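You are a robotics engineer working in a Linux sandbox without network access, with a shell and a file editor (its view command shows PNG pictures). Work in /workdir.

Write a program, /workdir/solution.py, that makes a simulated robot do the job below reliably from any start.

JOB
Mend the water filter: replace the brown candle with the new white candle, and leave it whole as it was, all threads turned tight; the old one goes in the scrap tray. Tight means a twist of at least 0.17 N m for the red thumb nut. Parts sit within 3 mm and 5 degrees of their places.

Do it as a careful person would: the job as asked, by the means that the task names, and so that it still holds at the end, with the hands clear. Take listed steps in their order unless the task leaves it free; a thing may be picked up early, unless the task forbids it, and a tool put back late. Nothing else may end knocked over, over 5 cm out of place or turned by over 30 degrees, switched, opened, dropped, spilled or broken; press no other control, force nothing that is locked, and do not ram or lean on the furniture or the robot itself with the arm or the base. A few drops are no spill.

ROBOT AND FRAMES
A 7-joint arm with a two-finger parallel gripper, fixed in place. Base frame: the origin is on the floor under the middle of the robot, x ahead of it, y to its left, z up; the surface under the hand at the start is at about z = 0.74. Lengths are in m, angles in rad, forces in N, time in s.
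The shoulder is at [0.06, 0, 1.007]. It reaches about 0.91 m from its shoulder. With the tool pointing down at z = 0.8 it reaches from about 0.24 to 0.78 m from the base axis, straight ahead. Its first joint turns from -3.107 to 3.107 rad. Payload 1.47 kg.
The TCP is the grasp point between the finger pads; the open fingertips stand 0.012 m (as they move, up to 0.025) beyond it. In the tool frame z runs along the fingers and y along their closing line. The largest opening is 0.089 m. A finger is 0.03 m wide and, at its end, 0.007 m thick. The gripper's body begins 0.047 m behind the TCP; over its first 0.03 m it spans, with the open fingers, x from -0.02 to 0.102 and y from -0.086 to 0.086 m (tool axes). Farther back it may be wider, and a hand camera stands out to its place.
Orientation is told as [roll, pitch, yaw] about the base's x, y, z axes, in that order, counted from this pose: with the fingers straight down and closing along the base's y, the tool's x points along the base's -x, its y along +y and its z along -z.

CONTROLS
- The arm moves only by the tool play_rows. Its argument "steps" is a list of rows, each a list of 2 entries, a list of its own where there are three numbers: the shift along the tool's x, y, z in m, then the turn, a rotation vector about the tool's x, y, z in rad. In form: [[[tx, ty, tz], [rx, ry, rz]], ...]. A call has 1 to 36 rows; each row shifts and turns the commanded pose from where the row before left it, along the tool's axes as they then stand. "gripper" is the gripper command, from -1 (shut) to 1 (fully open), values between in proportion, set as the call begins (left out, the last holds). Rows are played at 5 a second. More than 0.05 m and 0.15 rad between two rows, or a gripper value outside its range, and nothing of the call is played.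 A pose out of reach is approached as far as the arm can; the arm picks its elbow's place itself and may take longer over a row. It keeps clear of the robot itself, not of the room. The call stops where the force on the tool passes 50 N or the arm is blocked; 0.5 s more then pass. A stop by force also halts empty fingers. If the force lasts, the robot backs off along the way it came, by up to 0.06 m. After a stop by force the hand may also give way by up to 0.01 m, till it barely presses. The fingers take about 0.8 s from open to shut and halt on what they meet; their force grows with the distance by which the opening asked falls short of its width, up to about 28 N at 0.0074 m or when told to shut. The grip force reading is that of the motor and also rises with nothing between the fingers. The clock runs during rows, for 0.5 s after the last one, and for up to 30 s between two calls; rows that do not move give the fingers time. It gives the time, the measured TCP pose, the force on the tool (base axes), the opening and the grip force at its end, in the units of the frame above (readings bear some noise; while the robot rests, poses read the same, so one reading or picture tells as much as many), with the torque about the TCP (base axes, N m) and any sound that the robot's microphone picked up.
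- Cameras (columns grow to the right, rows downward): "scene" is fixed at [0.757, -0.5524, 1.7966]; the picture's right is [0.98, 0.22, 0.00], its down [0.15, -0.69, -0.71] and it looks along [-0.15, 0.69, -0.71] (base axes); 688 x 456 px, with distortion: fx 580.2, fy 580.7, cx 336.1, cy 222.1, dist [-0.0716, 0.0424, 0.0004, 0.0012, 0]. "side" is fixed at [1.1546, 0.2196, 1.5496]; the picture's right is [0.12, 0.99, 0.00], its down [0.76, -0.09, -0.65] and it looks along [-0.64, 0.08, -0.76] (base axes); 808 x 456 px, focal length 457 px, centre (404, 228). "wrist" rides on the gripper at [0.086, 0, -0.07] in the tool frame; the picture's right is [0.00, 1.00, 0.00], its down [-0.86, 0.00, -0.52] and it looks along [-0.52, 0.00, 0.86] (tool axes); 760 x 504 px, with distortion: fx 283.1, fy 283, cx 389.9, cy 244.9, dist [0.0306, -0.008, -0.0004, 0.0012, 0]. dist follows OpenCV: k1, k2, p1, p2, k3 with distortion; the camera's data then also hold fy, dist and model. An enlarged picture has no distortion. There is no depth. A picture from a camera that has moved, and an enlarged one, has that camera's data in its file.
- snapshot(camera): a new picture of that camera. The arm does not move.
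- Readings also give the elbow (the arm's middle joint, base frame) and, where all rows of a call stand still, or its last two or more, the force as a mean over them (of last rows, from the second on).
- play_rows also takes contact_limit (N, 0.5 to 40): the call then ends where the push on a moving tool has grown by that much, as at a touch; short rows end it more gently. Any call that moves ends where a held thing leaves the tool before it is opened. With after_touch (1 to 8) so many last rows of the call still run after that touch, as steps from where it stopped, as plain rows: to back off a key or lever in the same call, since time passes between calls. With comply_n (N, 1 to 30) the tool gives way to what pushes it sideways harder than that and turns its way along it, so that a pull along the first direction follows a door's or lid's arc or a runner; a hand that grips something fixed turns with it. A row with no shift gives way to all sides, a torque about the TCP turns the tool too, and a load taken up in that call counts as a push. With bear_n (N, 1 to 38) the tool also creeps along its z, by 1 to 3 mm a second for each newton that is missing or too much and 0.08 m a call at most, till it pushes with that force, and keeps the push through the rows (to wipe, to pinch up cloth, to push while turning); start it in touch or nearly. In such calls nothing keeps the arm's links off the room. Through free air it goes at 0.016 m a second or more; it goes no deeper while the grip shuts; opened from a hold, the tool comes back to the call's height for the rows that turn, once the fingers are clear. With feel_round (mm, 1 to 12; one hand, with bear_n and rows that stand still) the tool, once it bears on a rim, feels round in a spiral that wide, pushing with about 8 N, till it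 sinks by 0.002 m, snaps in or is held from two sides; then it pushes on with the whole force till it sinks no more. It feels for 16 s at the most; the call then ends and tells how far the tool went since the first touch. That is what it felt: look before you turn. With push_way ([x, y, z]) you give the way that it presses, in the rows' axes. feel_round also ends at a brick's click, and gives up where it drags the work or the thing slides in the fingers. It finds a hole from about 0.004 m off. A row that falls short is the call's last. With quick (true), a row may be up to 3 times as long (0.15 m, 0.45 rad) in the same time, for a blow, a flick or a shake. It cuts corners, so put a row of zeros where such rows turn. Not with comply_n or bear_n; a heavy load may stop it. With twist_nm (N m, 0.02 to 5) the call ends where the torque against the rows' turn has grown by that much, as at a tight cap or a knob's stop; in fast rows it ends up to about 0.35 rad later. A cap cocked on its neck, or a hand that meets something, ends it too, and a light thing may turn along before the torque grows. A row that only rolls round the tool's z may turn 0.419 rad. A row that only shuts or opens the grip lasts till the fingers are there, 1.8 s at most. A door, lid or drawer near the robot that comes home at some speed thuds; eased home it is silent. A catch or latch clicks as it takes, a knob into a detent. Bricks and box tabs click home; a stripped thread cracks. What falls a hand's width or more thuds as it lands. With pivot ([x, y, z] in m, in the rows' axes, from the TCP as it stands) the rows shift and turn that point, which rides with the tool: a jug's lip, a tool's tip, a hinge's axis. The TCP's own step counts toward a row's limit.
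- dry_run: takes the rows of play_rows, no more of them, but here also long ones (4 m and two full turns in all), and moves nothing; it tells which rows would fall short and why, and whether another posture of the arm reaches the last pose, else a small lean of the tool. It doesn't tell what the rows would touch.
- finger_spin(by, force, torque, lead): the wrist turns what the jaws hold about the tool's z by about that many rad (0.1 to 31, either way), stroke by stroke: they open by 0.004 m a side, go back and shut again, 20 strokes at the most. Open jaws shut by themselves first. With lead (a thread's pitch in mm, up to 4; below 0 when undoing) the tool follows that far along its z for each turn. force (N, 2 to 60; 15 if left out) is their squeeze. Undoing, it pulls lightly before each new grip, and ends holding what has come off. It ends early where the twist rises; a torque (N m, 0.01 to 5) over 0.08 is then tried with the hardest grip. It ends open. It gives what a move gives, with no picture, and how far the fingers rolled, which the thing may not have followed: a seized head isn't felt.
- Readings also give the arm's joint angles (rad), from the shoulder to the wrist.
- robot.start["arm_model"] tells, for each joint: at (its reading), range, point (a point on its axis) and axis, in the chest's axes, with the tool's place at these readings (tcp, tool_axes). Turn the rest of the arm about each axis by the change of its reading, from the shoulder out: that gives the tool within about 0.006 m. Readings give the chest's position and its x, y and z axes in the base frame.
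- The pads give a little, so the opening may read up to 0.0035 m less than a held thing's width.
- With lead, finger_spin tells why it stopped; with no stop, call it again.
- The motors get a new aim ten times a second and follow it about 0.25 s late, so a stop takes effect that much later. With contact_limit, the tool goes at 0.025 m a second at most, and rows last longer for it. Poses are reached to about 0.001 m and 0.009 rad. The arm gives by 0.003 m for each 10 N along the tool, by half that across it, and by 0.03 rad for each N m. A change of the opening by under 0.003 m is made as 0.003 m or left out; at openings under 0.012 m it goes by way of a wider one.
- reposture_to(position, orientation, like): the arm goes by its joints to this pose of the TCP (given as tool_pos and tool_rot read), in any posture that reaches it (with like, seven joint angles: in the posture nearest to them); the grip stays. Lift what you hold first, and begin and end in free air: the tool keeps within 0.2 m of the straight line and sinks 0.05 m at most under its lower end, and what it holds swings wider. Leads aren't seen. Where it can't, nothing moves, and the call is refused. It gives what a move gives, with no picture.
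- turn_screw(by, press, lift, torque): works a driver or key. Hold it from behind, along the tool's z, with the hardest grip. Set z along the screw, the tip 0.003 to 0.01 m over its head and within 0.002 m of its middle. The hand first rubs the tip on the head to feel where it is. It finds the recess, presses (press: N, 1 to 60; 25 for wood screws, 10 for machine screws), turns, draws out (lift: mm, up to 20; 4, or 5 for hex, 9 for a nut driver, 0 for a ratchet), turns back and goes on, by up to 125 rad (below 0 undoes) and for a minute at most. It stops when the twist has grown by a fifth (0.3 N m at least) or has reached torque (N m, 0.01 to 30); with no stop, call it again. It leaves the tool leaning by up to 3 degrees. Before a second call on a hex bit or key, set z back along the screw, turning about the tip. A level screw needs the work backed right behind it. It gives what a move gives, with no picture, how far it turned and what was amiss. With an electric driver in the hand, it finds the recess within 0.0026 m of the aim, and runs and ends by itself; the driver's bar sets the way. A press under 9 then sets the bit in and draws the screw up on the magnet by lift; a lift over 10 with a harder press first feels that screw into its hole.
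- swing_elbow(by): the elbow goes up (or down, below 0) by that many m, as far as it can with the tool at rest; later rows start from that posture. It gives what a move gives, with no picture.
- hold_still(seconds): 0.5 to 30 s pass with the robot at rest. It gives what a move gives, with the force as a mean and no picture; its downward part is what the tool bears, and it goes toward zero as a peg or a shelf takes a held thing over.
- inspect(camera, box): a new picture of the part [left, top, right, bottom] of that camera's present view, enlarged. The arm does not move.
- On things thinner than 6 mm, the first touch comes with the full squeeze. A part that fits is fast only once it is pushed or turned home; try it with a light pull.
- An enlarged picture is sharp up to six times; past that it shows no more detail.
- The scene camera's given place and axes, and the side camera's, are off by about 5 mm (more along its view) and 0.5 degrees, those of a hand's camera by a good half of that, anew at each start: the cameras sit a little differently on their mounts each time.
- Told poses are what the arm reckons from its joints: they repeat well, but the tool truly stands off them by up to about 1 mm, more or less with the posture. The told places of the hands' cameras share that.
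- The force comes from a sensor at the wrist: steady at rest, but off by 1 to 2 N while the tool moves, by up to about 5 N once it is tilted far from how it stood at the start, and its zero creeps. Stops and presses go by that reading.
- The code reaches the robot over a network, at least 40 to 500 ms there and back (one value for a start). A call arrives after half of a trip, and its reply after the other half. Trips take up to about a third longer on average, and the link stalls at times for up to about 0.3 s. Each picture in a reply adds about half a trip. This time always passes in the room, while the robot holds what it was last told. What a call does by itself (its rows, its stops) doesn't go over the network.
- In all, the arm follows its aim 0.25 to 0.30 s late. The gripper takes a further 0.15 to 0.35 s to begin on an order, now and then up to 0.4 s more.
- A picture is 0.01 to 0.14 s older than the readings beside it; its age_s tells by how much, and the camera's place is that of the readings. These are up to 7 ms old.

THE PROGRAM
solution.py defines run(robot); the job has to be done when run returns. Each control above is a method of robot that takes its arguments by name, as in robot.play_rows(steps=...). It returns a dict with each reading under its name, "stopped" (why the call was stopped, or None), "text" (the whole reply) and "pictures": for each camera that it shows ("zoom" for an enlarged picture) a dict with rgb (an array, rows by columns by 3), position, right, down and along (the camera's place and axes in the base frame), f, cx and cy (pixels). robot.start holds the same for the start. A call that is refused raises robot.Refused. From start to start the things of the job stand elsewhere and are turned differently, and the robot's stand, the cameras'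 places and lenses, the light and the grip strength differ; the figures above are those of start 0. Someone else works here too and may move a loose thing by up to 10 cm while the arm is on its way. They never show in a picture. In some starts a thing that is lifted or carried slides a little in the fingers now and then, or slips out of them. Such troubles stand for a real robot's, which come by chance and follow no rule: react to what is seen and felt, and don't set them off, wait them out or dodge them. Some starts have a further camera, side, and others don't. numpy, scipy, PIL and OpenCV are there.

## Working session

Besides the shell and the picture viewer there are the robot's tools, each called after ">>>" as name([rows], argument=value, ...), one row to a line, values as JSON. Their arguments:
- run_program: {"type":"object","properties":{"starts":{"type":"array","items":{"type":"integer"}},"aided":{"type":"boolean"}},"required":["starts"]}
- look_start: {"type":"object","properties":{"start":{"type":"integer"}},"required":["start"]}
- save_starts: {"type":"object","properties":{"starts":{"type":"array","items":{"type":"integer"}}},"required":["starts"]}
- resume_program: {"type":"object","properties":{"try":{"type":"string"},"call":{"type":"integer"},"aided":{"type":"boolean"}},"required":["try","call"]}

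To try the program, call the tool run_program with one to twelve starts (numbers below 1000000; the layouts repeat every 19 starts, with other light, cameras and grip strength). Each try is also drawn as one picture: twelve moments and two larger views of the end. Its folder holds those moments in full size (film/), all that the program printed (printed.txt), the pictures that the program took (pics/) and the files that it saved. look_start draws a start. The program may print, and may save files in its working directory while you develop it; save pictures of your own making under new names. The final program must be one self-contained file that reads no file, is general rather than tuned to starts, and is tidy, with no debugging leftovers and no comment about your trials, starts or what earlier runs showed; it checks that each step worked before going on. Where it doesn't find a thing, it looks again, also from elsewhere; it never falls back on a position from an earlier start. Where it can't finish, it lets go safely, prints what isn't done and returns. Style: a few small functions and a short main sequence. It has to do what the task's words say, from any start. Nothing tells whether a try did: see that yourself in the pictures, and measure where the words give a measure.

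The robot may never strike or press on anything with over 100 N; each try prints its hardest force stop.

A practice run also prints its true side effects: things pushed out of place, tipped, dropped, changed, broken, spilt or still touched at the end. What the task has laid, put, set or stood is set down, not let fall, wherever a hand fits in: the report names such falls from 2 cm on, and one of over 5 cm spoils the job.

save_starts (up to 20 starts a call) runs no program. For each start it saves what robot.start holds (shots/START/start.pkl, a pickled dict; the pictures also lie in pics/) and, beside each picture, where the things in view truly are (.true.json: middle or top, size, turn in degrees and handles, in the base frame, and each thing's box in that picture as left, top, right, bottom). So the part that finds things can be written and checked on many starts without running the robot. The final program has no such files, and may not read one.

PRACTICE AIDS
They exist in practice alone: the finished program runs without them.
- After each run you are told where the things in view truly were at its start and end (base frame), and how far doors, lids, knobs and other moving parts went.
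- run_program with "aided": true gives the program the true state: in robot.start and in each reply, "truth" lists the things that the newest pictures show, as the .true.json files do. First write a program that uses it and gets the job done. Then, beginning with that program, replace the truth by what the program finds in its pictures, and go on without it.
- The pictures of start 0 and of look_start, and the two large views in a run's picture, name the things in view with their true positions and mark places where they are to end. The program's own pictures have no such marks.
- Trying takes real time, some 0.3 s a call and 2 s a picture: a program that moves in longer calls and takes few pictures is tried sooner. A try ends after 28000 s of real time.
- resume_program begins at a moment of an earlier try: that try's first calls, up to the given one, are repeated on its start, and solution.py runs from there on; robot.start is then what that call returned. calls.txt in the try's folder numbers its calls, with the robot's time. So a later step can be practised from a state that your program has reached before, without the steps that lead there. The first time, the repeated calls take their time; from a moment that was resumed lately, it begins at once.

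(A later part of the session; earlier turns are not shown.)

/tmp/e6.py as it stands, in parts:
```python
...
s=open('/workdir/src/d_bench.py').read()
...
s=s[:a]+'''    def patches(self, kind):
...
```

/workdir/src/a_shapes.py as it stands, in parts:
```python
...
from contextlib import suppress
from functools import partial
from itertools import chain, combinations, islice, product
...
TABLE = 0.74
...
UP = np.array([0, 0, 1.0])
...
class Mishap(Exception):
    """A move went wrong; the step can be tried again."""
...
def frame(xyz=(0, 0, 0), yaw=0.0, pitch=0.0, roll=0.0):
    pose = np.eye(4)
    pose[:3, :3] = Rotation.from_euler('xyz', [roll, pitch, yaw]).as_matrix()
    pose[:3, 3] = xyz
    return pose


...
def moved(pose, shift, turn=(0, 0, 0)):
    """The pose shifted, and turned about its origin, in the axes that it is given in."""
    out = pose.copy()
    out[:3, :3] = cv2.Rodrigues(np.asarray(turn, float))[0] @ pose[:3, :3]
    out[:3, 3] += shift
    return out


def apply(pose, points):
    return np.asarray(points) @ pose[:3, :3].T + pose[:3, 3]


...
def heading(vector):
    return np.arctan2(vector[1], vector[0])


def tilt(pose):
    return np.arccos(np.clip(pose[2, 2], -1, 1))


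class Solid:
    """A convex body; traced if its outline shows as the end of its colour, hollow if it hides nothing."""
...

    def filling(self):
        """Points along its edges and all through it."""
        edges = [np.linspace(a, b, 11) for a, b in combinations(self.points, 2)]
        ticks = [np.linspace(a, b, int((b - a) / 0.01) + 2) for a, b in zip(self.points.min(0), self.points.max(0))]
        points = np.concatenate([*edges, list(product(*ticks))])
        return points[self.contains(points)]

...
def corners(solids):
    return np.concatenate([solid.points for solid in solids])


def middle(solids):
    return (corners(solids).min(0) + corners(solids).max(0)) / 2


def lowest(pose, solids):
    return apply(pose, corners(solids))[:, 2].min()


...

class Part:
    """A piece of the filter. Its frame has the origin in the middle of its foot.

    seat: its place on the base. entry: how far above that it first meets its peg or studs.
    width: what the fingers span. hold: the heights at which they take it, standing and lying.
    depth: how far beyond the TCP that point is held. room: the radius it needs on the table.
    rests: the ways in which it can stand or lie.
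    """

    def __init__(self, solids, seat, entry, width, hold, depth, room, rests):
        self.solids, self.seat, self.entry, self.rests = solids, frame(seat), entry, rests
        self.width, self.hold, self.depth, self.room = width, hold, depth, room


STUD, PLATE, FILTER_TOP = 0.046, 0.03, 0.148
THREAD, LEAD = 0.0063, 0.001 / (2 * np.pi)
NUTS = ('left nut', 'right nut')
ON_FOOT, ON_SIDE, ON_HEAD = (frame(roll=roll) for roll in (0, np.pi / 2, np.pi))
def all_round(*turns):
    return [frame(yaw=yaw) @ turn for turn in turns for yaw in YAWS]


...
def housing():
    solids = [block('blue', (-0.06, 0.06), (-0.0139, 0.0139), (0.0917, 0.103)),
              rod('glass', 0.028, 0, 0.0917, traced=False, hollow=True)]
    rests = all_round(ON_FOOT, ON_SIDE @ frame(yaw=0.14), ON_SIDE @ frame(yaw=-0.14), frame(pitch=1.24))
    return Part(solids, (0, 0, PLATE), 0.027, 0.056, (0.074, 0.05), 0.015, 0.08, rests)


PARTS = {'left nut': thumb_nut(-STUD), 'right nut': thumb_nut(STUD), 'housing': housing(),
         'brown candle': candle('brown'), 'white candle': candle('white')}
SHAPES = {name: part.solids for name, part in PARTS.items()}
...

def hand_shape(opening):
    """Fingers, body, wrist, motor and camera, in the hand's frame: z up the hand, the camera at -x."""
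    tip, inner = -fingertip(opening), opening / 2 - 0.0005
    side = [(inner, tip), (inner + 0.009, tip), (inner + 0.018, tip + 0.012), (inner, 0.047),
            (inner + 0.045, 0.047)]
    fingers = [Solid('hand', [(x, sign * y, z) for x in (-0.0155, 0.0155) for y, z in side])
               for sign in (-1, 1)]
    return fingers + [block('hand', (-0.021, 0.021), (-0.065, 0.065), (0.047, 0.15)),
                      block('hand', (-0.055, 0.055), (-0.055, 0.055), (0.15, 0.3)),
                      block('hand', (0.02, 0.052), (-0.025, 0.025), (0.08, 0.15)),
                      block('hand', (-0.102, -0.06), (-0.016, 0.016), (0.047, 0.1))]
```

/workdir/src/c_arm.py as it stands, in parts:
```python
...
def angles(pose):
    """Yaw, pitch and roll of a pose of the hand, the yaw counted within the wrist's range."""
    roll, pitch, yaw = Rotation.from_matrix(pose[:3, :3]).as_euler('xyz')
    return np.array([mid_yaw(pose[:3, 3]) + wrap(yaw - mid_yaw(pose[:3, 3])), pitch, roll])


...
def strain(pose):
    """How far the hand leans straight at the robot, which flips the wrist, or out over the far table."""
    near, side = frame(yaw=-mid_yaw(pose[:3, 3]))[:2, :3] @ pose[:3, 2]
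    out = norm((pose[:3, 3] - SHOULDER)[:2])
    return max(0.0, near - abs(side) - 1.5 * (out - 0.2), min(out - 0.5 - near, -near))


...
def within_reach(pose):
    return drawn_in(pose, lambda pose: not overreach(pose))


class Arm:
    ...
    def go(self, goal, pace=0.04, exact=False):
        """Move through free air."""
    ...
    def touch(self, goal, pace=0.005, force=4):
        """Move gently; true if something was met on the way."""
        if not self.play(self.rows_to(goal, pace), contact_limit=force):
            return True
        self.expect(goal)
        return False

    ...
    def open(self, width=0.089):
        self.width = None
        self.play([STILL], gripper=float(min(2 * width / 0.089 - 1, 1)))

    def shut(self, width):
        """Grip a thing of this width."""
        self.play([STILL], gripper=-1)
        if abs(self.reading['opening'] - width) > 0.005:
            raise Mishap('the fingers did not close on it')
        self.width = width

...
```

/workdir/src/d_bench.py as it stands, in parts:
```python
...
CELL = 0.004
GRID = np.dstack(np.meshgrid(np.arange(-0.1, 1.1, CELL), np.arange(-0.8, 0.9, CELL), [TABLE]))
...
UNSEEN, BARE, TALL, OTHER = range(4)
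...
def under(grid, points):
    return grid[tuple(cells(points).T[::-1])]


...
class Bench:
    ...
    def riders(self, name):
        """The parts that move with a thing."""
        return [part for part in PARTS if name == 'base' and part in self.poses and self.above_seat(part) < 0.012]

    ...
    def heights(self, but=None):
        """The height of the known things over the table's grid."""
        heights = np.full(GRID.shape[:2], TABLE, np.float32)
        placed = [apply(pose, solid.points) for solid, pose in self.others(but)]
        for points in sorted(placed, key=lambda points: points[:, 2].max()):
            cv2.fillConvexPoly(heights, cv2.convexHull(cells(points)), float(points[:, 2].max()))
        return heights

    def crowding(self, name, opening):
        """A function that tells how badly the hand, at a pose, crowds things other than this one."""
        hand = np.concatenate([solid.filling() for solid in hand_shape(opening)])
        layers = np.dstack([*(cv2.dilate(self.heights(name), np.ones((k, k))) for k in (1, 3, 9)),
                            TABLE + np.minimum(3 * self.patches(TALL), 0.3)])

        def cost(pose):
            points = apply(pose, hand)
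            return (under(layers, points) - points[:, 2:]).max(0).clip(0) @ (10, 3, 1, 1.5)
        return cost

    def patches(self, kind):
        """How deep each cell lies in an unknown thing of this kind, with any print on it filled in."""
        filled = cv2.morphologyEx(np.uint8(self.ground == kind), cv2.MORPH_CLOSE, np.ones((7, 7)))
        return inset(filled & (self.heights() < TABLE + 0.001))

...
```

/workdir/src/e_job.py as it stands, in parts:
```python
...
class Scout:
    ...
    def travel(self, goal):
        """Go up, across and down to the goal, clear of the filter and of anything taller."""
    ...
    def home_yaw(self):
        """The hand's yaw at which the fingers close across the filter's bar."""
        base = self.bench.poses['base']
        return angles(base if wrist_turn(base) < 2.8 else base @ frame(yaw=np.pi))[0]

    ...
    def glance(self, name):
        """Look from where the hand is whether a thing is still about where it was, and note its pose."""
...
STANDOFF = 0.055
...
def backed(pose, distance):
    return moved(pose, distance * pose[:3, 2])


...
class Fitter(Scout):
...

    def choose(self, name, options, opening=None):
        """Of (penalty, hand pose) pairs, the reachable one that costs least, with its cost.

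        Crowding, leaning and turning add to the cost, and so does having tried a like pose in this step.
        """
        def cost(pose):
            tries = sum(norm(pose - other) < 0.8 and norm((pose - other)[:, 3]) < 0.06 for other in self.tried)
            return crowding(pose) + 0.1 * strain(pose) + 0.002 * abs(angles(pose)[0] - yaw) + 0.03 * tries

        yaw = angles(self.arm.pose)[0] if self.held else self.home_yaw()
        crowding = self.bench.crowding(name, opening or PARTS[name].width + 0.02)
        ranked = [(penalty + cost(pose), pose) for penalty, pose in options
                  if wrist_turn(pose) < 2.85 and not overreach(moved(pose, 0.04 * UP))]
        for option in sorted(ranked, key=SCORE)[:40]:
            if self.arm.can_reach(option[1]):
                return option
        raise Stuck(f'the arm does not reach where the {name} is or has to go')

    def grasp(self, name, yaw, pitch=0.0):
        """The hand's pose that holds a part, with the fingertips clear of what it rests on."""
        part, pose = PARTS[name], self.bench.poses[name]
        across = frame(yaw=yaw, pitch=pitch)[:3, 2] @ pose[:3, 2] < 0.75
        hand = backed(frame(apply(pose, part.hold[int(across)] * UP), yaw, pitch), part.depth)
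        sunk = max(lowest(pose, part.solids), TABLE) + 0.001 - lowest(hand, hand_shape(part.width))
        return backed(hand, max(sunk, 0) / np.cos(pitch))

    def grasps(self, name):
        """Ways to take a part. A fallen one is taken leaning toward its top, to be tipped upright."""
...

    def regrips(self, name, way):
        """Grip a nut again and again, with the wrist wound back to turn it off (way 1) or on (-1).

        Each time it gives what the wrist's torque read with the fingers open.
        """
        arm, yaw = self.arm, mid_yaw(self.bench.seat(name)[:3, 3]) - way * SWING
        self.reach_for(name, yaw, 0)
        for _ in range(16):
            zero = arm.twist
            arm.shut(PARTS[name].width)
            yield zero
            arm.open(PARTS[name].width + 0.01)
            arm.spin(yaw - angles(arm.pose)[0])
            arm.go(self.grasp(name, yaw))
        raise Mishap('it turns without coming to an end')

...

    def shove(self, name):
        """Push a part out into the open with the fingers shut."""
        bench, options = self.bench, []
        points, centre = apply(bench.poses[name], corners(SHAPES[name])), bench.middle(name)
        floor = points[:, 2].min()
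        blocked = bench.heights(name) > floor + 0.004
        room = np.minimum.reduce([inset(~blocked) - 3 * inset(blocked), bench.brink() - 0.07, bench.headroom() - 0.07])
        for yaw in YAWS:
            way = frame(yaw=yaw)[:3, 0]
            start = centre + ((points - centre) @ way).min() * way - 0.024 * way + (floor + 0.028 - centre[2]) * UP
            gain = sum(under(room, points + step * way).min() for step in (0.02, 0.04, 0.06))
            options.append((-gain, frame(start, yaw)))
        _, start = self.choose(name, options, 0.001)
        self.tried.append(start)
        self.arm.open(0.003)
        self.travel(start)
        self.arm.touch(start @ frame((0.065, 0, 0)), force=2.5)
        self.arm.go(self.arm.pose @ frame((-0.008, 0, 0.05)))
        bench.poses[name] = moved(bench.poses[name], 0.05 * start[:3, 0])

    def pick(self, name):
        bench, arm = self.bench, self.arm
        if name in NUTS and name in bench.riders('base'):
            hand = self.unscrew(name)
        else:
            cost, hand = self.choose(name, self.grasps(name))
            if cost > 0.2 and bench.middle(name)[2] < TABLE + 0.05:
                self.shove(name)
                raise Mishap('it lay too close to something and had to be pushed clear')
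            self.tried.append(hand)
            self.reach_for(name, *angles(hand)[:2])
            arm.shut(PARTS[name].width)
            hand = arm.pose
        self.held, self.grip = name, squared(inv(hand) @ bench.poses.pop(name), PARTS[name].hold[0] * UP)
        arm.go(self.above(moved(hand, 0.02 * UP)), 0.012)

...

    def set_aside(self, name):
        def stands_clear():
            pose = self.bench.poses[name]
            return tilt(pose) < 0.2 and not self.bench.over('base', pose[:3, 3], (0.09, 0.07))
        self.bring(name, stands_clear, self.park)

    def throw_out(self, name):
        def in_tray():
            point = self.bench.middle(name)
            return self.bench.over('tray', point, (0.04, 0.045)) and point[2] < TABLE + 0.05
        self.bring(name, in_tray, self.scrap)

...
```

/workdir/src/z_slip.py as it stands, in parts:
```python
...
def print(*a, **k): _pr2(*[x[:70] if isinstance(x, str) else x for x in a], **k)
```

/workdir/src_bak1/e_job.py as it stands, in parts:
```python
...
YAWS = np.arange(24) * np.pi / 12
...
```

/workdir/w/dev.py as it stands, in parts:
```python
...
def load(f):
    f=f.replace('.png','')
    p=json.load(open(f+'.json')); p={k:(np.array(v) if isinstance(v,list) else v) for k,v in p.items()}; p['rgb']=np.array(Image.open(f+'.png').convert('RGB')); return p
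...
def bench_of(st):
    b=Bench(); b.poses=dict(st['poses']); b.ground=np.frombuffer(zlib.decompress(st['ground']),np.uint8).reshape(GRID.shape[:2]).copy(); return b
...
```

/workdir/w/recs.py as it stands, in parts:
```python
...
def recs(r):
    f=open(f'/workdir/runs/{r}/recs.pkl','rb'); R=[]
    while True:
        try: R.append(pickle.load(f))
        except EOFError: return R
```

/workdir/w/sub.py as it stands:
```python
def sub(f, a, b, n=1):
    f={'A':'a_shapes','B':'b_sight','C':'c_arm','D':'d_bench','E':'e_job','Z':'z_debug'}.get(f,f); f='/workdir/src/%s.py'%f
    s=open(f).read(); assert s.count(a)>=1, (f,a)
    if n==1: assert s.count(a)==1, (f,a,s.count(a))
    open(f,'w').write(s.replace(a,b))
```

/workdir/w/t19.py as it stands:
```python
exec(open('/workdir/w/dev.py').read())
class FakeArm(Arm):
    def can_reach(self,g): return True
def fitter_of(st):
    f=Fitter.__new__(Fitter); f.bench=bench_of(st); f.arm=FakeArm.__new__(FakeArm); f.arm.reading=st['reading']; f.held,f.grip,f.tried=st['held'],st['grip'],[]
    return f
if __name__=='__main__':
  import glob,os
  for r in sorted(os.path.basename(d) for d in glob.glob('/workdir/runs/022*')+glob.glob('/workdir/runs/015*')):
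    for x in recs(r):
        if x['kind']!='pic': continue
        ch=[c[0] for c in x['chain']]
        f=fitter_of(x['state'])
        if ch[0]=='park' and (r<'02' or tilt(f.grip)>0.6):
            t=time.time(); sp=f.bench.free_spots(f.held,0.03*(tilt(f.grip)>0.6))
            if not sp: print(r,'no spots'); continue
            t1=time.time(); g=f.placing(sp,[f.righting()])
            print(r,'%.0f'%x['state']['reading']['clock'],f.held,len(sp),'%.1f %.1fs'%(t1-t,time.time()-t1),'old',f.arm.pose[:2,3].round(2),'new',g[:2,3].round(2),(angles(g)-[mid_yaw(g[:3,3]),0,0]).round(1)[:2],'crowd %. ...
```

View /workdir/w/m.png

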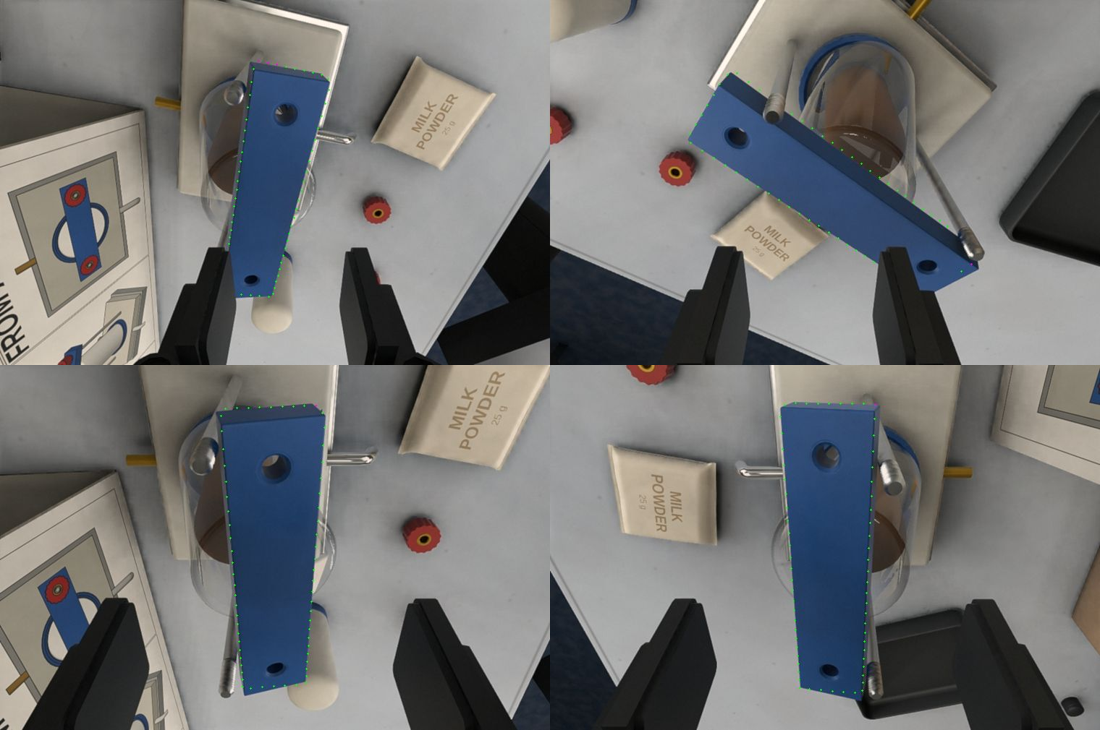

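```bash
cd /workdir; cat > w/t23.py <<'EOF'
# Monte Carlo of fallen poses: best grasp cost
exec(open('/workdir/w/t19.py').read().split("if __name__")[0])
import os,pickle
rng=np.random.default_rng(0)
def cases():
    out=[]
    for r in sorted(os.path.basename(d) for d in glob.glob('/workdir/runs/025*')):
        S=[x for x in recs(r) if x['kind']=='step']
        for a,b in zip(S,S[1:]):
            if a['step'][0] not in ('set_aside','put_on','throw_out'): continue
            name=a['step'][1]; p0,p1=a['state']['poses'][name][:3,3],b['state']['poses'][name][:3,3]
            st=dict(b['state']); st['poses']={k:v for k,v in a['state']['poses'].items()}
            bench=bench_of(st); bench.poses.pop(name); H=bench.heights(); tall=bench.patches(TALL)>0.002; oth=bench.patches(OTHER)>0.02
            n=0
            while n<6:
                c=p0+(p1-p0)*(rng.uniform(0,1) if name in NUTS and a['step'][0]=='set_aside' else rng.uniform(0,0.3))+np.r_[rng.normal(0,0.035,2),0]
                rests=PARTS[name].rests
                if name in NUTS: turn=[ON_FOOT,ON_HEAD,frame(yaw=rng.uniform(0,6.3))@ON_SIDE][rng.choice(3,p=[.5,.15,.35])]
                elif name=='housing': turn=frame(yaw=rng.uniform(0,6.3))@[ON_FOOT,ON_SIDE][rng.choice(2,p=[.2,.8])]
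                else: turn=frame(yaw=rng.uniform(0,6.3))@ON_SIDE
                pose=moved(turn,c-apply(turn,middle(SHAPES[name]))); pts=apply(pose,np.concatenate([s.filling() for s in SHAPES[name]])[::5])
                h=under(H,pts)
                if under(tall,pts).any() or under(oth,pts).any(): continue
                if h.max()>TABLE+0.001 and not (name in NUTS and abs(h-TABLE-PLATE).max()<0.002): continue
                pose=moved(pose,(h.max()-lowest(pose,SHAPES[name]))*UP); n+=1
                out.append((r,a['step'][0],name,st,pose))
    return out
if not os.path.exists('/workdir/w/fallen.pkl'): pickle.dump(cases(),open('/workdir/w/fallen.pkl','wb'))
C=pickle.load(open('/workdir/w/fallen.pkl','rb'))
def best(c):
    r,step,name,st,pose=c; f=fitter_of(st); f.held=None; f.bench.poses[name]=pose
    try: return f,*f.choose(name,f.grasps(name))
    except Stuck: return f,9,None
if __name__=='__main__':
    res={}
    for k,c in enumerate(C):
        f,cost,hand=best(c); res.setdefault((c[1],c[2].split()[-1],round(tilt(c[4]),1),'plate' if lowest(c[4],SHAPES[c[2]])>TABLE+0.01 else ''),[]).append((cost,k))
    for key,v in sorted(res.items()):
        a=np.array(v); print(key,len(v),'>.1: %d  >.2: %d >.4: %d'%tuple((a[:,0]>t).sum() for t in (.1,.2,.4)),[int(k) for c,k in v if c>0.2][:12])
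EOF
time python3 w/t23.py
```

```text
Still running in the background as job /tmp/bash_jobs.1000/e4dd1cf2ab6a (pid 8349).
```

```bash
cd /workdir; ls -la w/fallen.pkl; cat /tmp/bash_jobs.1000/e4dd1cf2ab6a/stdout; kill -- -$(cat /tmp/bash_jobs.1000/e4dd1cf2ab6a/pid); python3 - <<'EOF'
s=open('w/t23.py').read()
s=s.replace("n=0\n            while n<6:","n=0; fill=np.concatenate([s.filling() for s in SHAPES[name]])[::5]\n            for _ in range(300):\n                if n>=6: break")
s=s.replace("apply(pose,np.concatenate([s.filling() for s in SHAPES[name]])[::5])","apply(pose,fill)")
s=s.replace("def cases():","import functools\nSolid.filling=functools.lru_cache(None)(Solid.filling)\ndef cases():")
open('w/t23.py','w').write(s)
EOF
time timeout 500 python3 w/t23.py
```

```text
('put_on', 'candle', np.float64(1.6), '') 60 >.1: 42  >.2: 26 >.4: 15 [52, 53, 55, 89, 90, 92, 93, 126, 128, 130, 167, 204]
('put_on', 'housing', np.float64(0.0), '') 14 >.1: 1  >.2: 1 >.4: 1 [372]
('put_on', 'housing', np.float64(1.6), '') 46 >.1: 5  >.2: 1 >.4: 1 [376]
('put_on', 'nut', np.float64(0.0), '') 69 >.1: 4  >.2: 3 >.4: 0 [179, 257, 338]
('put_on', 'nut', np.float64(1.6), '') 40 >.1: 6  >.2: 6 >.4: 4 [138, 144, 256, 298, 299, 301]
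('put_on', 'nut', np.float64(1.6), 'plate') 1 >.1: 1  >.2: 1 >.4: 1 [147]
('put_on', 'nut', np.float64(3.1), '') 10 >.1: 1  >.2: 0 >.4: 0 []
('set_aside', 'housing', np.float64(0.0), '') 5 >.1: 1  >.2: 0 >.4: 0 []
('set_aside', 'housing', np.float64(1.6), '') 4 >.1: 3  >.2: 3 >.4: 1 [12, 239, 322]
('set_aside', 'nut', np.float64(0.0), '') 46 >.1: 15  >.2: 5 >.4: 0 [119, 121, 157, 267, 310]
('set_aside', 'nut', np.float64(0.0), 'plate') 5 >.1: 5  >.2: 4 >.4: 4 [39, 44, 190, 236]
('set_aside', 'nut', np.float64(1.6), '') 45 >.1: 26  >.2: 21 >.4: 19 [9, 41, 76, 77, 79, 124, 153, 160, 161, 198, 199, 228]
('set_aside', 'nut', np.float64(1.6), 'plate') 3 >.1: 3  >.2: 3 >.4: 3 [152, 192, 230]
('set_aside', 'nut', np.float64(3.1), '') 19 >.1: 3  >.2: 2 >.4: 1 [155, 316]
('set_aside', 'nut', np.float64(3.1), 'plate') 2 >.1: 2  >.2: 1 >.4: 1 [120]
('throw_out', 'candle', np.float64(1.6), '') 20 >.1: 19  >.2: 18 >.4: 11 [14, 87, 88, 162, 163, 164, 201, 241, 280, 281, 282, 283]ls: cannot access 'w/fallen.pkl': No such file or directory

real	0m23.171s
user	0m23.636s
sys	0m0.332s
```

```bash
cd /workdir; cat > w/t24.py <<'EOF'
exec(open('/workdir/w/t23.py').read().split("if __name__")[0])
ims=[]
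for k in map(int,sys.argv[1:]):
    c=C[k]; f,cost,hand=best(c); name=c[2]; b=f.bench
    if hand is None: print(k,'unreachable'); continue
    lay=np.dstack([b.heights(name),TABLE+np.minimum(3*b.patches(TALL),0.3)])
    sol=hand_shape(getattr(PARTS[name],'span',PARTS[name].width+0.02))
    print(k,name,'%.2f'%cost,(angles(hand)).round(1),'strain %.2f'%strain(hand),{n:((under(lay,apply(hand,s.filling()))-apply(hand,s.filling())[:,2:]).max(0)*1000).clip(0).astype(int).tolist() for n,s in zip('f1 f2 body wrist motor cam'.split(),sol) if (under(lay,apply(hand,s.filling()))-apply(hand,s.filling())[:,2:]).max()>0})
    im=np.array([(0,0,0),(170,170,170),(200,150,60),(40,60,140)],np.uint8)[b.ground]; h=b.heights(name)-TABLE
    im[h>0.001]=(220,140,140); im[h>0.05]=(220,40,40); U=4
    im=cv2.resize(im,None,fx=U,fy=U,interpolation=cv2.INTER_NEAREST)
    px=lambda p:np.int32(((p[:,:2]-GRID[0,0,:2])/CELL+0.5)*U)
    for s in SHAPES[name]: cv2.fillConvexPoly(im,cv2.convexHull(px(apply(c[4],s.points))),(255,255,255) if s.colour!='blue' else (0,0,255))
    for s,col in zip(sol,[(0,0,0),(0,0,0),(0,120,0),None,(0,200,200),(255,0,255)]):
        if col is not None: cv2.polylines(im,[cv2.convexHull(px(apply(hand,s.points)))],True,col,1)
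    u,v=px(c[4][None,:3,3])[0]; im=np.ascontiguousarray(im[v-150:v+150,u-150:u+150][::-1]); cv2.putText(im,str(k),(5,20),0,0.7,(0,0,0),2); ims.append(im)
ims+=[np.zeros_like(ims[0])]*(-len(ims)%4)
Image.fromarray(np.vstack([np.hstack(ims[k:k+4]) for k in range(0,len(ims),4)])).save('w/m.png')
EOF
python3 w/t24.py 52 53 55 89 90 92 126 128 14 87 88 162 9 41 76 77
```

```text
Traceback (most recent call last):
  File "/workdir/w/t24.py", line 1, in <module>
    exec(open('/workdir/w/t23.py').read().split("if __name__")[0])
    ~~~~^^^^^^^^^^^^^^^^^^^^^^^^^^^^^^^^^^^^^^^^^^^^^^^^^^^^^^^^^^
  File "<string>", line 2
    exec(open('/workdir/w/t19.py').read().split("
                                                ^
SyntaxError: unterminated string literal (detected at line 2)
```

View /workdir/w/m.png

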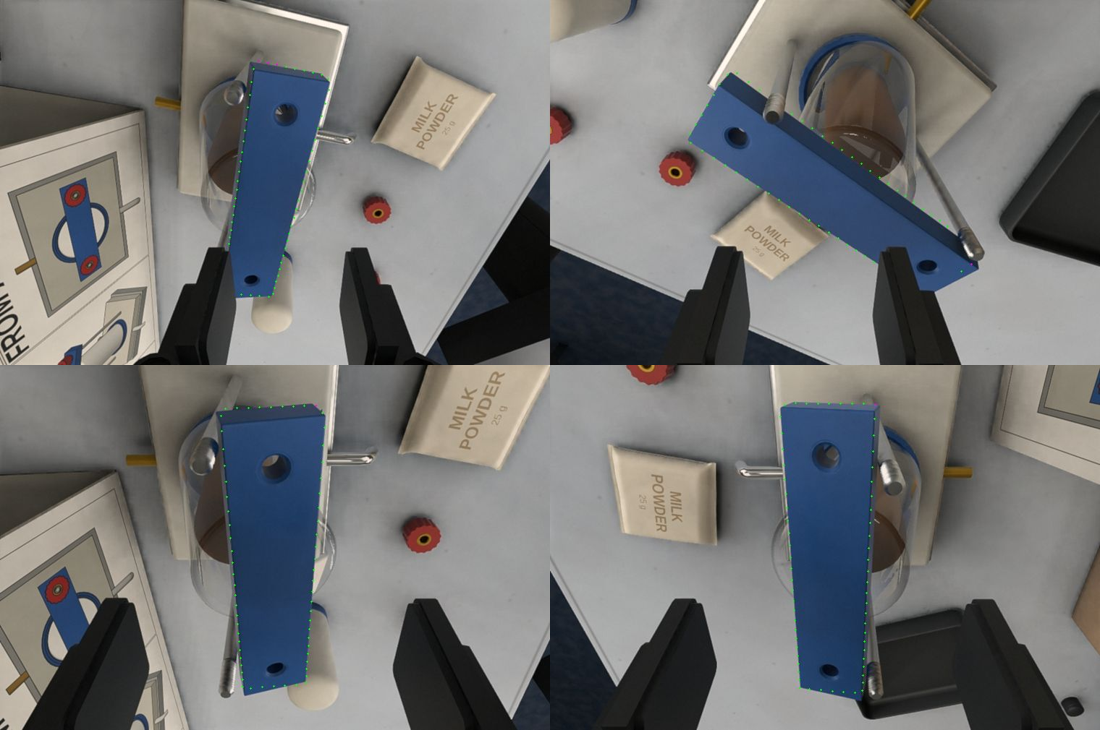

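```bash
cd /workdir; sed -i "1s/.*/exec(open('\/workdir\/w\/t23.py').read().rsplit('if __name__',1)[0])/" w/t24.py; python3 w/t24.py 52 53 55 89 90 92 126 128 14 87 88 162 9 41 76 77
```

```text
52 white candle 0.47 [-2.6  0.   0. ] strain 0.00 {'f2': [23, 0]}
53 unreachable
55 white candle 0.60 [-1.1 -0.   0. ] strain 0.00 {'f1': [34, 0], 'body': [12, 0]}
89 white candle 0.40 [-0.  0. -0.] strain 0.00 {'f1': [18, 0], 'cam': [24, 0]}
90 white candle 0.39 [-2.1 -0.   0. ] strain 0.00 {'f2': [1, 0]}
92 white candle 0.39 [-0.4 -0.   0. ] strain 0.00 {'cam': [24, 0]}
126 white candle 0.91 [-3.1 -0.5  0. ] strain 0.34 {'f2': [58, 0]}
128 white candle 1.35 [-1.2 -0.  -0. ] strain 0.00 {'f1': [86, 0], 'f2': [0, 45], 'body': [23, 0]}
14 brown candle 0.56 [-1.6 -0.   0. ] strain 0.00 {'f1': [18, 0]}
87 brown candle 0.43 [ 0.1 -0.3  0. ] strain 0.00 {'f1': [8, 0], 'f2': [23, 0]}
88 brown candle 0.26 [-3.6 -0.   0. ] strain 0.00 {'f2': [13, 12]}
162 brown candle 1.51 [-2.3 -0.   0. ] strain 0.00 {'f1': [96, 0], 'body': [68, 0]}
9 right nut 0.42 [-2.4 -0.   0. ] strain 0.00 {'f1': [7, 0], 'body': [3, 0]}
41 left nut 1.05 [-4.7  0.   0. ] strain 0.00 {'f2': [72, 4], 'body': [3, 0]}
76 left nut 1.03 [-0.1  0.   0. ] strain 0.00 {'f2': [71, 0], 'body': [3, 0]}
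77 left nut 0.30 [-0.2  0.   0. ] strain 0.00 {'f2': [10, 0], 'body': [3, 0]}
```

View /workdir/w/m.png

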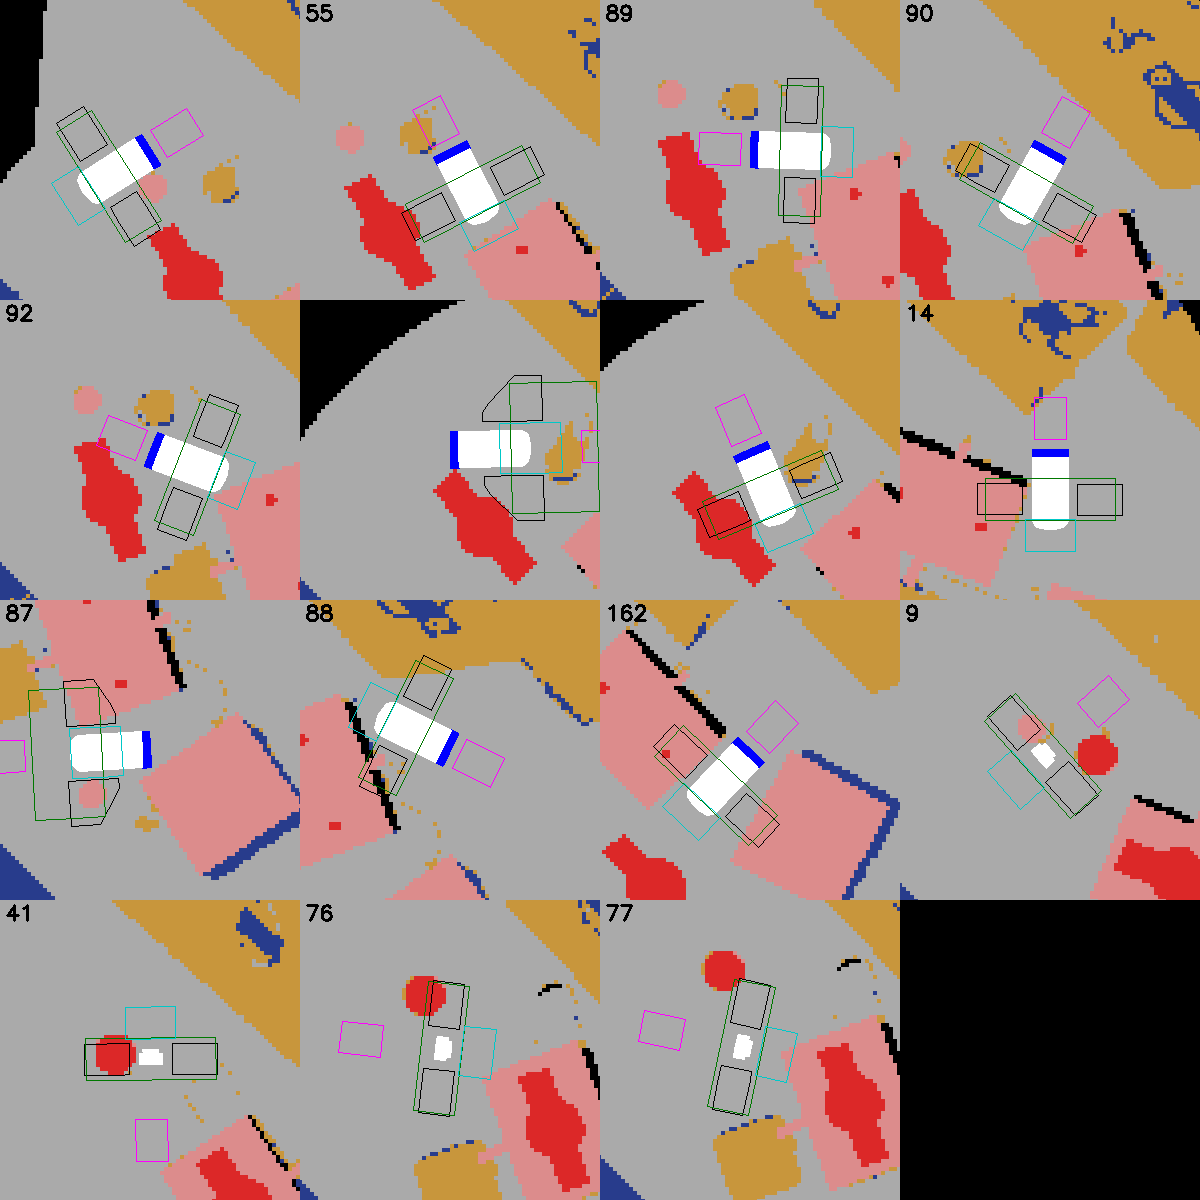

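```bash
cd /workdir; cat w/sub.py; cat > /tmp/e1.py <<'EOF'
exec(open('/workdir/w/sub.py').read())
sub('A','''        self.width, self.hold, self.depth, self.room = width, hold, depth, room
''','''        self.width, self.hold, self.depth, self.room = width, hold, depth, room

    def span(self, grip):
        """What the fingers span when the part has this pose in the hand."""
        return np.ptp(corners(self.solids)[:, 2]) if endwise(grip) else self.width
''')
sub('A','''class Part:
''','''def endwise(grip):
    """Whether a part with this pose in the hand is held by its ends."""
    return abs(grip[1, 2]) > 0.7


class Part:
''')
sub('A','''rests = all_round(ON_FOOT, ON_SIDE @''','''rests = all_round(ON_FOOT, ON_HEAD, ON_SIDE @''')
sub('A','''def hand_shape(opening):
''','''def gape(width):
    """The opening with which the fingers go round a thing of this width."""
    return min(1.5 * width, width + 0.02, 0.089)


@lru_cache(32)
def hand_shape(opening):
''')
sub('A','from functools import partial','from functools import lru_cache, partial')
sub('A','''    def filling(self):
''','''    @cached_property
    def filling(self):
''')
sub('A','from functools import lru_cache, partial','from functools import cached_property, lru_cache, partial')
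sub('C','''        if abs(self.reading['opening'] - width) > 0.005:''','''        if not 0.75 < self.reading['opening'] / width < 1.25:''')
sub('D','''    def crowding(self, name, opening):
        """A function that tells how badly the hand, at a pose, crowds things other than this one."""
        hand = np.concatenate([solid.filling() for solid in hand_shape(opening)])
''','''    def crowding(self, name):
        """A function that tells how badly the hand, at a pose and opening, crowds things other than this one."""
''')
sub('D','''        def cost(pose):
            points = apply(pose, hand)
''','''        def cost(pose, opening):
            points = apply(pose, np.concatenate([solid.filling for solid in hand_shape(opening)]))
''')
sub('E','''    def choose(self, name, options, opening=None):''','''    def span(self, name, hand):
        """What the fingers span if the hand holds a part at this pose."""
        return PARTS[name].span(self.grip if self.held else inv(hand) @ self.bench.poses[name])

    def choose(self, name, options):''')
sub('E','''            return crowding(pose) + 0.1 * strain(pose) + 0.002 * abs(angles(pose)[0] - yaw) + 0.03 * tries
''','''            return (crowding(pose, gape(self.span(name, pose))) + 0.1 * strain(pose)
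                    + 0.002 * abs(angles(pose)[0] - yaw) + 0.03 * tries)
''')
sub('E','''self.bench.crowding(name, opening or PARTS[name].width + 0.02)''','''self.bench.crowding(name)''')
s=open('/workdir/src/e_job.py').read()
a,b=s.index('    def grasp(self'),s.index('    def regrips(self')
s=s[:a]+'''    def grasp(self, name, yaw, pitch=0.0, aside=0.0):
        """The hand's pose that holds a part, with the fingertips clear of what it rests on."""
        part, pose = PARTS[name], self.bench.poses[name]
        grip = inv(frame(yaw=yaw, pitch=pitch)) @ pose
        point = middle(part.solids) if endwise(grip) else part.hold[int(grip[2, 2] < 0.75)] * UP
        hand = frame(apply(pose, point), yaw, pitch) @ frame((aside, 0, part.depth))
        sunk = max(lowest(pose, part.solids), TABLE) + 0.001 - lowest(hand, hand_shape(part.span(grip)))
        return backed(hand, max(sunk, 0) / np.cos(pitch))

    def grasps(self, name):
        """Ways to take a part. A fallen one is taken leaning toward its top, to be tipped upright."""
        pose = self.bench.poses[name]
        most, least = (-0.35, 0) if name in NUTS else (-0.5, -0.3)
        yaws = heading(pose[:3, 0]) + YAWS[::12] if name == 'housing' else self.home_yaw() + YAWS
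        play = 0.008 if name in NUTS else 0.02 * (abs(pose[2, 2]) < 0.5)
        if tilt(pose) > 2.5:
            ways = [way for yaw in yaws + np.pi / 2 for way in ((0, yaw, most), (0.015, yaw, least))]
        elif tilt(pose) > 0.3:
            yaw, slant = heading(-pose[:3, 2]), min(tilt(pose), 1)
            propped = name == 'housing' and abs(pose[2, 0]) > 0.5 * slant
            ways = [(0, yaw + np.pi, slant)] if propped else [(0, yaw, most * slant), (0.015, yaw, least)]
            ways += [(0.05, yaw + np.pi, min(tilt(pose) - np.pi / 2, 0) + lean) for lean in (0, -0.3, 0.3)]
            if name != 'housing':
                ways += [(0.09, yaw + turn, lean) for turn in (-np.pi / 2, np.pi / 2) for lean in (0, -0.3, 0.3)]
        else:
            ways = [(0.4 * pitch ** 2, yaw, pitch) for yaw in yaws for pitch in (0, 0.24, -0.35)]
        return [(penalty + 0.04 * bool(aside), self.grasp(name, yaw, pitch, aside))
                for penalty, yaw, pitch in ways for aside in {0, -play, play}]

    def reach_for(self, name, hand):
        """Bring the open fingers round a part, after a last look at it."""
        before = self.bench.middle(name)
        self.arm.open(gape(self.span(name, hand)))
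        self.travel(within_reach(backed(hand, STANDOFF)))
        if not self.glance(name) or norm(self.bench.middle(name) - before) > 0.015:
            raise Mishap('it is no longer where it was')
        goal = moved(hand, self.bench.middle(name) - before)
        self.arm.go(within_reach(backed(goal, STANDOFF - 0.005)), exact=True)
        if self.arm.touch(goal):
            raise Mishap('the fingers met something on their way')
        self.arm.go(goal, exact=True)

    def let_go(self, name):
        self.arm.open(gape(self.span(name, self.arm.pose)))
        self.arm.go(within_reach(backed(self.arm.pose, STANDOFF)), 0.02)

'''+s[b:]
a,b=s.index('    def shove(self'),s.index('    def pick(self')
s=s[:a]+s[b:]
open('/workdir/src/e_job.py','w').write(s)
sub('E','self.reach_for(name, yaw, 0)','self.reach_for(name, self.grasp(name, yaw))')
EOF
python3 /tmp/e1.py
python3 - <<'EOF'
s=open('/workdir/w/t23.py').read()
s=s.replace("import functools\nSolid.filling=functools.lru_cache(None)(Solid.filling)\n","").replace(".filling()",".filling")
a=s.index("if __name__=='__main__'")
s=s[:a]+'''def overlap(f,name,hand):
    if hand is None: return 0.999
    b=f.bench; lay=np.dstack([b.heights(name),TABLE+np.minimum(3*b.patches(TALL),0.3)])
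    P=apply(hand,np.concatenate([s.filling for s in hand_shape(gape(f.span(name,hand)))]))
    return (under(lay,P)-P[:,2:]).max()
if __name__=='__main__':
    res={}
    for k,c in enumerate(C):
        f,cost,hand=best(c); o=overlap(f,c[2],hand)
        st=dict(c[3]); b=bench_of(st); keep=['base','tray',c[2]]+[p for p in b.riders('base') if c[2] not in NUTS or c[1]=='put_on']
        st['poses']={n:p for n,p in st['poses'].items() if n in keep}
        f2,cost2,hand2=best((*c[:3],st,c[4])) if o>0.002 else (f,cost,hand)
        res.setdefault((c[1],c[2].split()[-1],float(round(tilt(c[4]),1)),'plate' if lowest(c[4],SHAPES[c[2]])>TABLE+0.01 else ''),[]).append((cost,o,overlap(f2,c[2],hand2),k))
    for key,v in sorted(res.items()):
        a=np.array(v); print(key,len(v),'cost>.2: %d'%(a[:,0]>.2).sum(),'overlap',(a[:,1]>0.002).sum(),[int(k) for k in a[a[:,1]>0.002,3]][:10],'cleared',[int(k) for k in a[a[:,2]>0.002,3]][:10])
'''
s=s.replace("f.held=None; f.bench.poses[name]=pose","f.held=None; old=f.bench.poses[name]; f.bench.poses[name]=pose\n    if 'white' in name: f.bench.ground[norm(GRID[...,:2]-old[:2,3],axis=2)<0.045]=BARE")
open('/workdir/w/t23.py','w').write(s)
s=open('/workdir/w/t24.py').read()
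s=s.replace(".filling()",".filling").replace("hand_shape(getattr(PARTS[name],'span',PARTS[name].width+0.02))","hand_shape(gape(f.span(name,hand)))")
open('/workdir/w/t24.py','w').write(s)
EOF
time python3 w/t23.py
```

```text
def sub(f, a, b, n=1):
    f={'A':'a_shapes','B':'b_sight','C':'c_arm','D':'d_bench','E':'e_job','Z':'z_debug'}.get(f,f); f='/workdir/src/%s.py'%f
    s=open(f).read(); assert s.count(a)>=1, (f,a)
    if n==1: assert s.count(a)==1, (f,a,s.count(a))
    open(f,'w').write(s.replace(a,b))
('put_on', 'candle', 1.6, '') 60 cost>.2: 6 overlap 19 [15, 16, 17, 19, 20, 53, 55, 204, 205, 206] cleared [15, 16, 17, 19, 20, 53, 246, 287, 291, 328]
('put_on', 'housing', 0.0, '') 14 cost>.2: 1 overlap 1 [372] cleared [372]
('put_on', 'housing', 1.6, '') 46 cost>.2: 1 overlap 5 [96, 249, 295, 334, 376] cleared [96, 249, 295, 334, 376]
('put_on', 'nut', 0.0, '') 69 cost>.2: 0 overlap 7 [27, 140, 177, 216, 217, 220, 257] cleared [27, 140, 177, 216, 217, 220, 257]
('put_on', 'nut', 1.6, '') 40 cost>.2: 2 overlap 15 [28, 29, 30, 34, 38, 67, 68, 104, 106, 138] cleared [28, 29, 30, 34, 38, 67, 68, 104, 106, 138]
('put_on', 'nut', 1.6, 'plate') 1 cost>.2: 1 overlap 1 [147] cleared [147]
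('put_on', 'nut', 3.1, '') 10 cost>.2: 0 overlap 1 [111] cleared [111]
('set_aside', 'housing', 0.0, '') 5 cost>.2: 0 overlap 0 [] cleared []
('set_aside', 'housing', 1.6, '') 4 cost>.2: 2 overlap 2 [239, 322] cleared [239, 322]
('set_aside', 'nut', 0.0, '') 46 cost>.2: 2 overlap 6 [118, 194, 310, 347, 349, 351] cleared [194, 310, 347, 349, 351]
('set_aside', 'nut', 0.0, 'plate') 5 cost>.2: 3 overlap 2 [39, 236] cleared [236]
('set_aside', 'nut', 1.6, '') 45 cost>.2: 12 overlap 15 [9, 115, 123, 160, 161, 198, 228, 229, 233, 274] cleared [9, 115, 123, 160, 161, 198, 228, 229, 233, 274]
('set_aside', 'nut', 1.6, 'plate') 3 cost>.2: 3 overlap 2 [152, 230] cleared []
('set_aside', 'nut', 3.1, '') 19 cost>.2: 2 overlap 2 [155, 316] cleared [155, 316]
('set_aside', 'nut', 3.1, 'plate') 2 cost>.2: 1 overlap 1 [120] cleared []
('throw_out', 'candle', 1.6, '') 20 cost>.2: 1 overlap 2 [88, 241] cleared [88]
real	0m27.537s
user	0m27.608s
sys	0m0.116s
```

```bash
cd /workdir; python3 w/t24.py 15 16 55 204 96 249 27 28 29 9 115 123 160 161 198 228
```

```text
15 white candle 0.10 [-0.8 -0.5  0. ] strain 0.11 {'f2': [0, 61], 'body': [0, 44]}
16 white candle 0.05 [-1.3 -0.3  0. ] strain 0.17 {'f2': [0, 4], 'cam': [0, 8]}
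55 white candle 0.28 [-2.7  0.   0. ] strain 0.00 {'f2': [3, 0]}
204 white candle 0.22 [-1.9  0.   0. ] strain 0.00 {'f2': [2, 0]}
96 housing 0.05 [ 0.4 -0.5 -0. ] strain 0.00 {'f2': [0, 28]}
249 housing 0.11 [-5.6 -0.3 -0. ] strain 0.00 {'f2': [5, 0]}
27 left nut 0.04 [-0.7  0.   0. ] strain 0.00 {'f1': [0, 8]}
28 left nut 0.06 [-2.3 -0.   0. ] strain 0.00 {'f2': [0, 5]}
29 left nut 0.01 [-0.6 -0.3  0. ] strain 0.01 {'f2': [0, 4]}
9 right nut 0.26 [-2.4  0.3  0. ] strain 0.00 {'f1': [7, 0]}
115 left nut 0.11 [-5.5 -0.4 -0. ] strain 0.00 {'f1': [0, 62], 'body': [0, 23]}
123 right nut 0.06 [-3.8 -0.3  0. ] strain 0.20 {'f1': [0, 22]}
160 right nut 0.82 [-2.8  0.   0. ] strain 0.00 {'f1': [23, 0], 'f2': [16, 0], 'cam': [56, 0]}
161 right nut 0.68 [-1.2  0.   0. ] strain 0.00 {'f1': [3, 0], 'f2': [23, 0], 'body': [3, 0], 'motor': [38, 0]}
198 right nut 0.46 [-2.3  0.   0. ] strain 0.00 {'cam': [0, 158]}
228 left nut 1.00 [-1.8  0.   0. ] strain 0.00 {'body': [56, 0], 'cam': [3, 0]}
```

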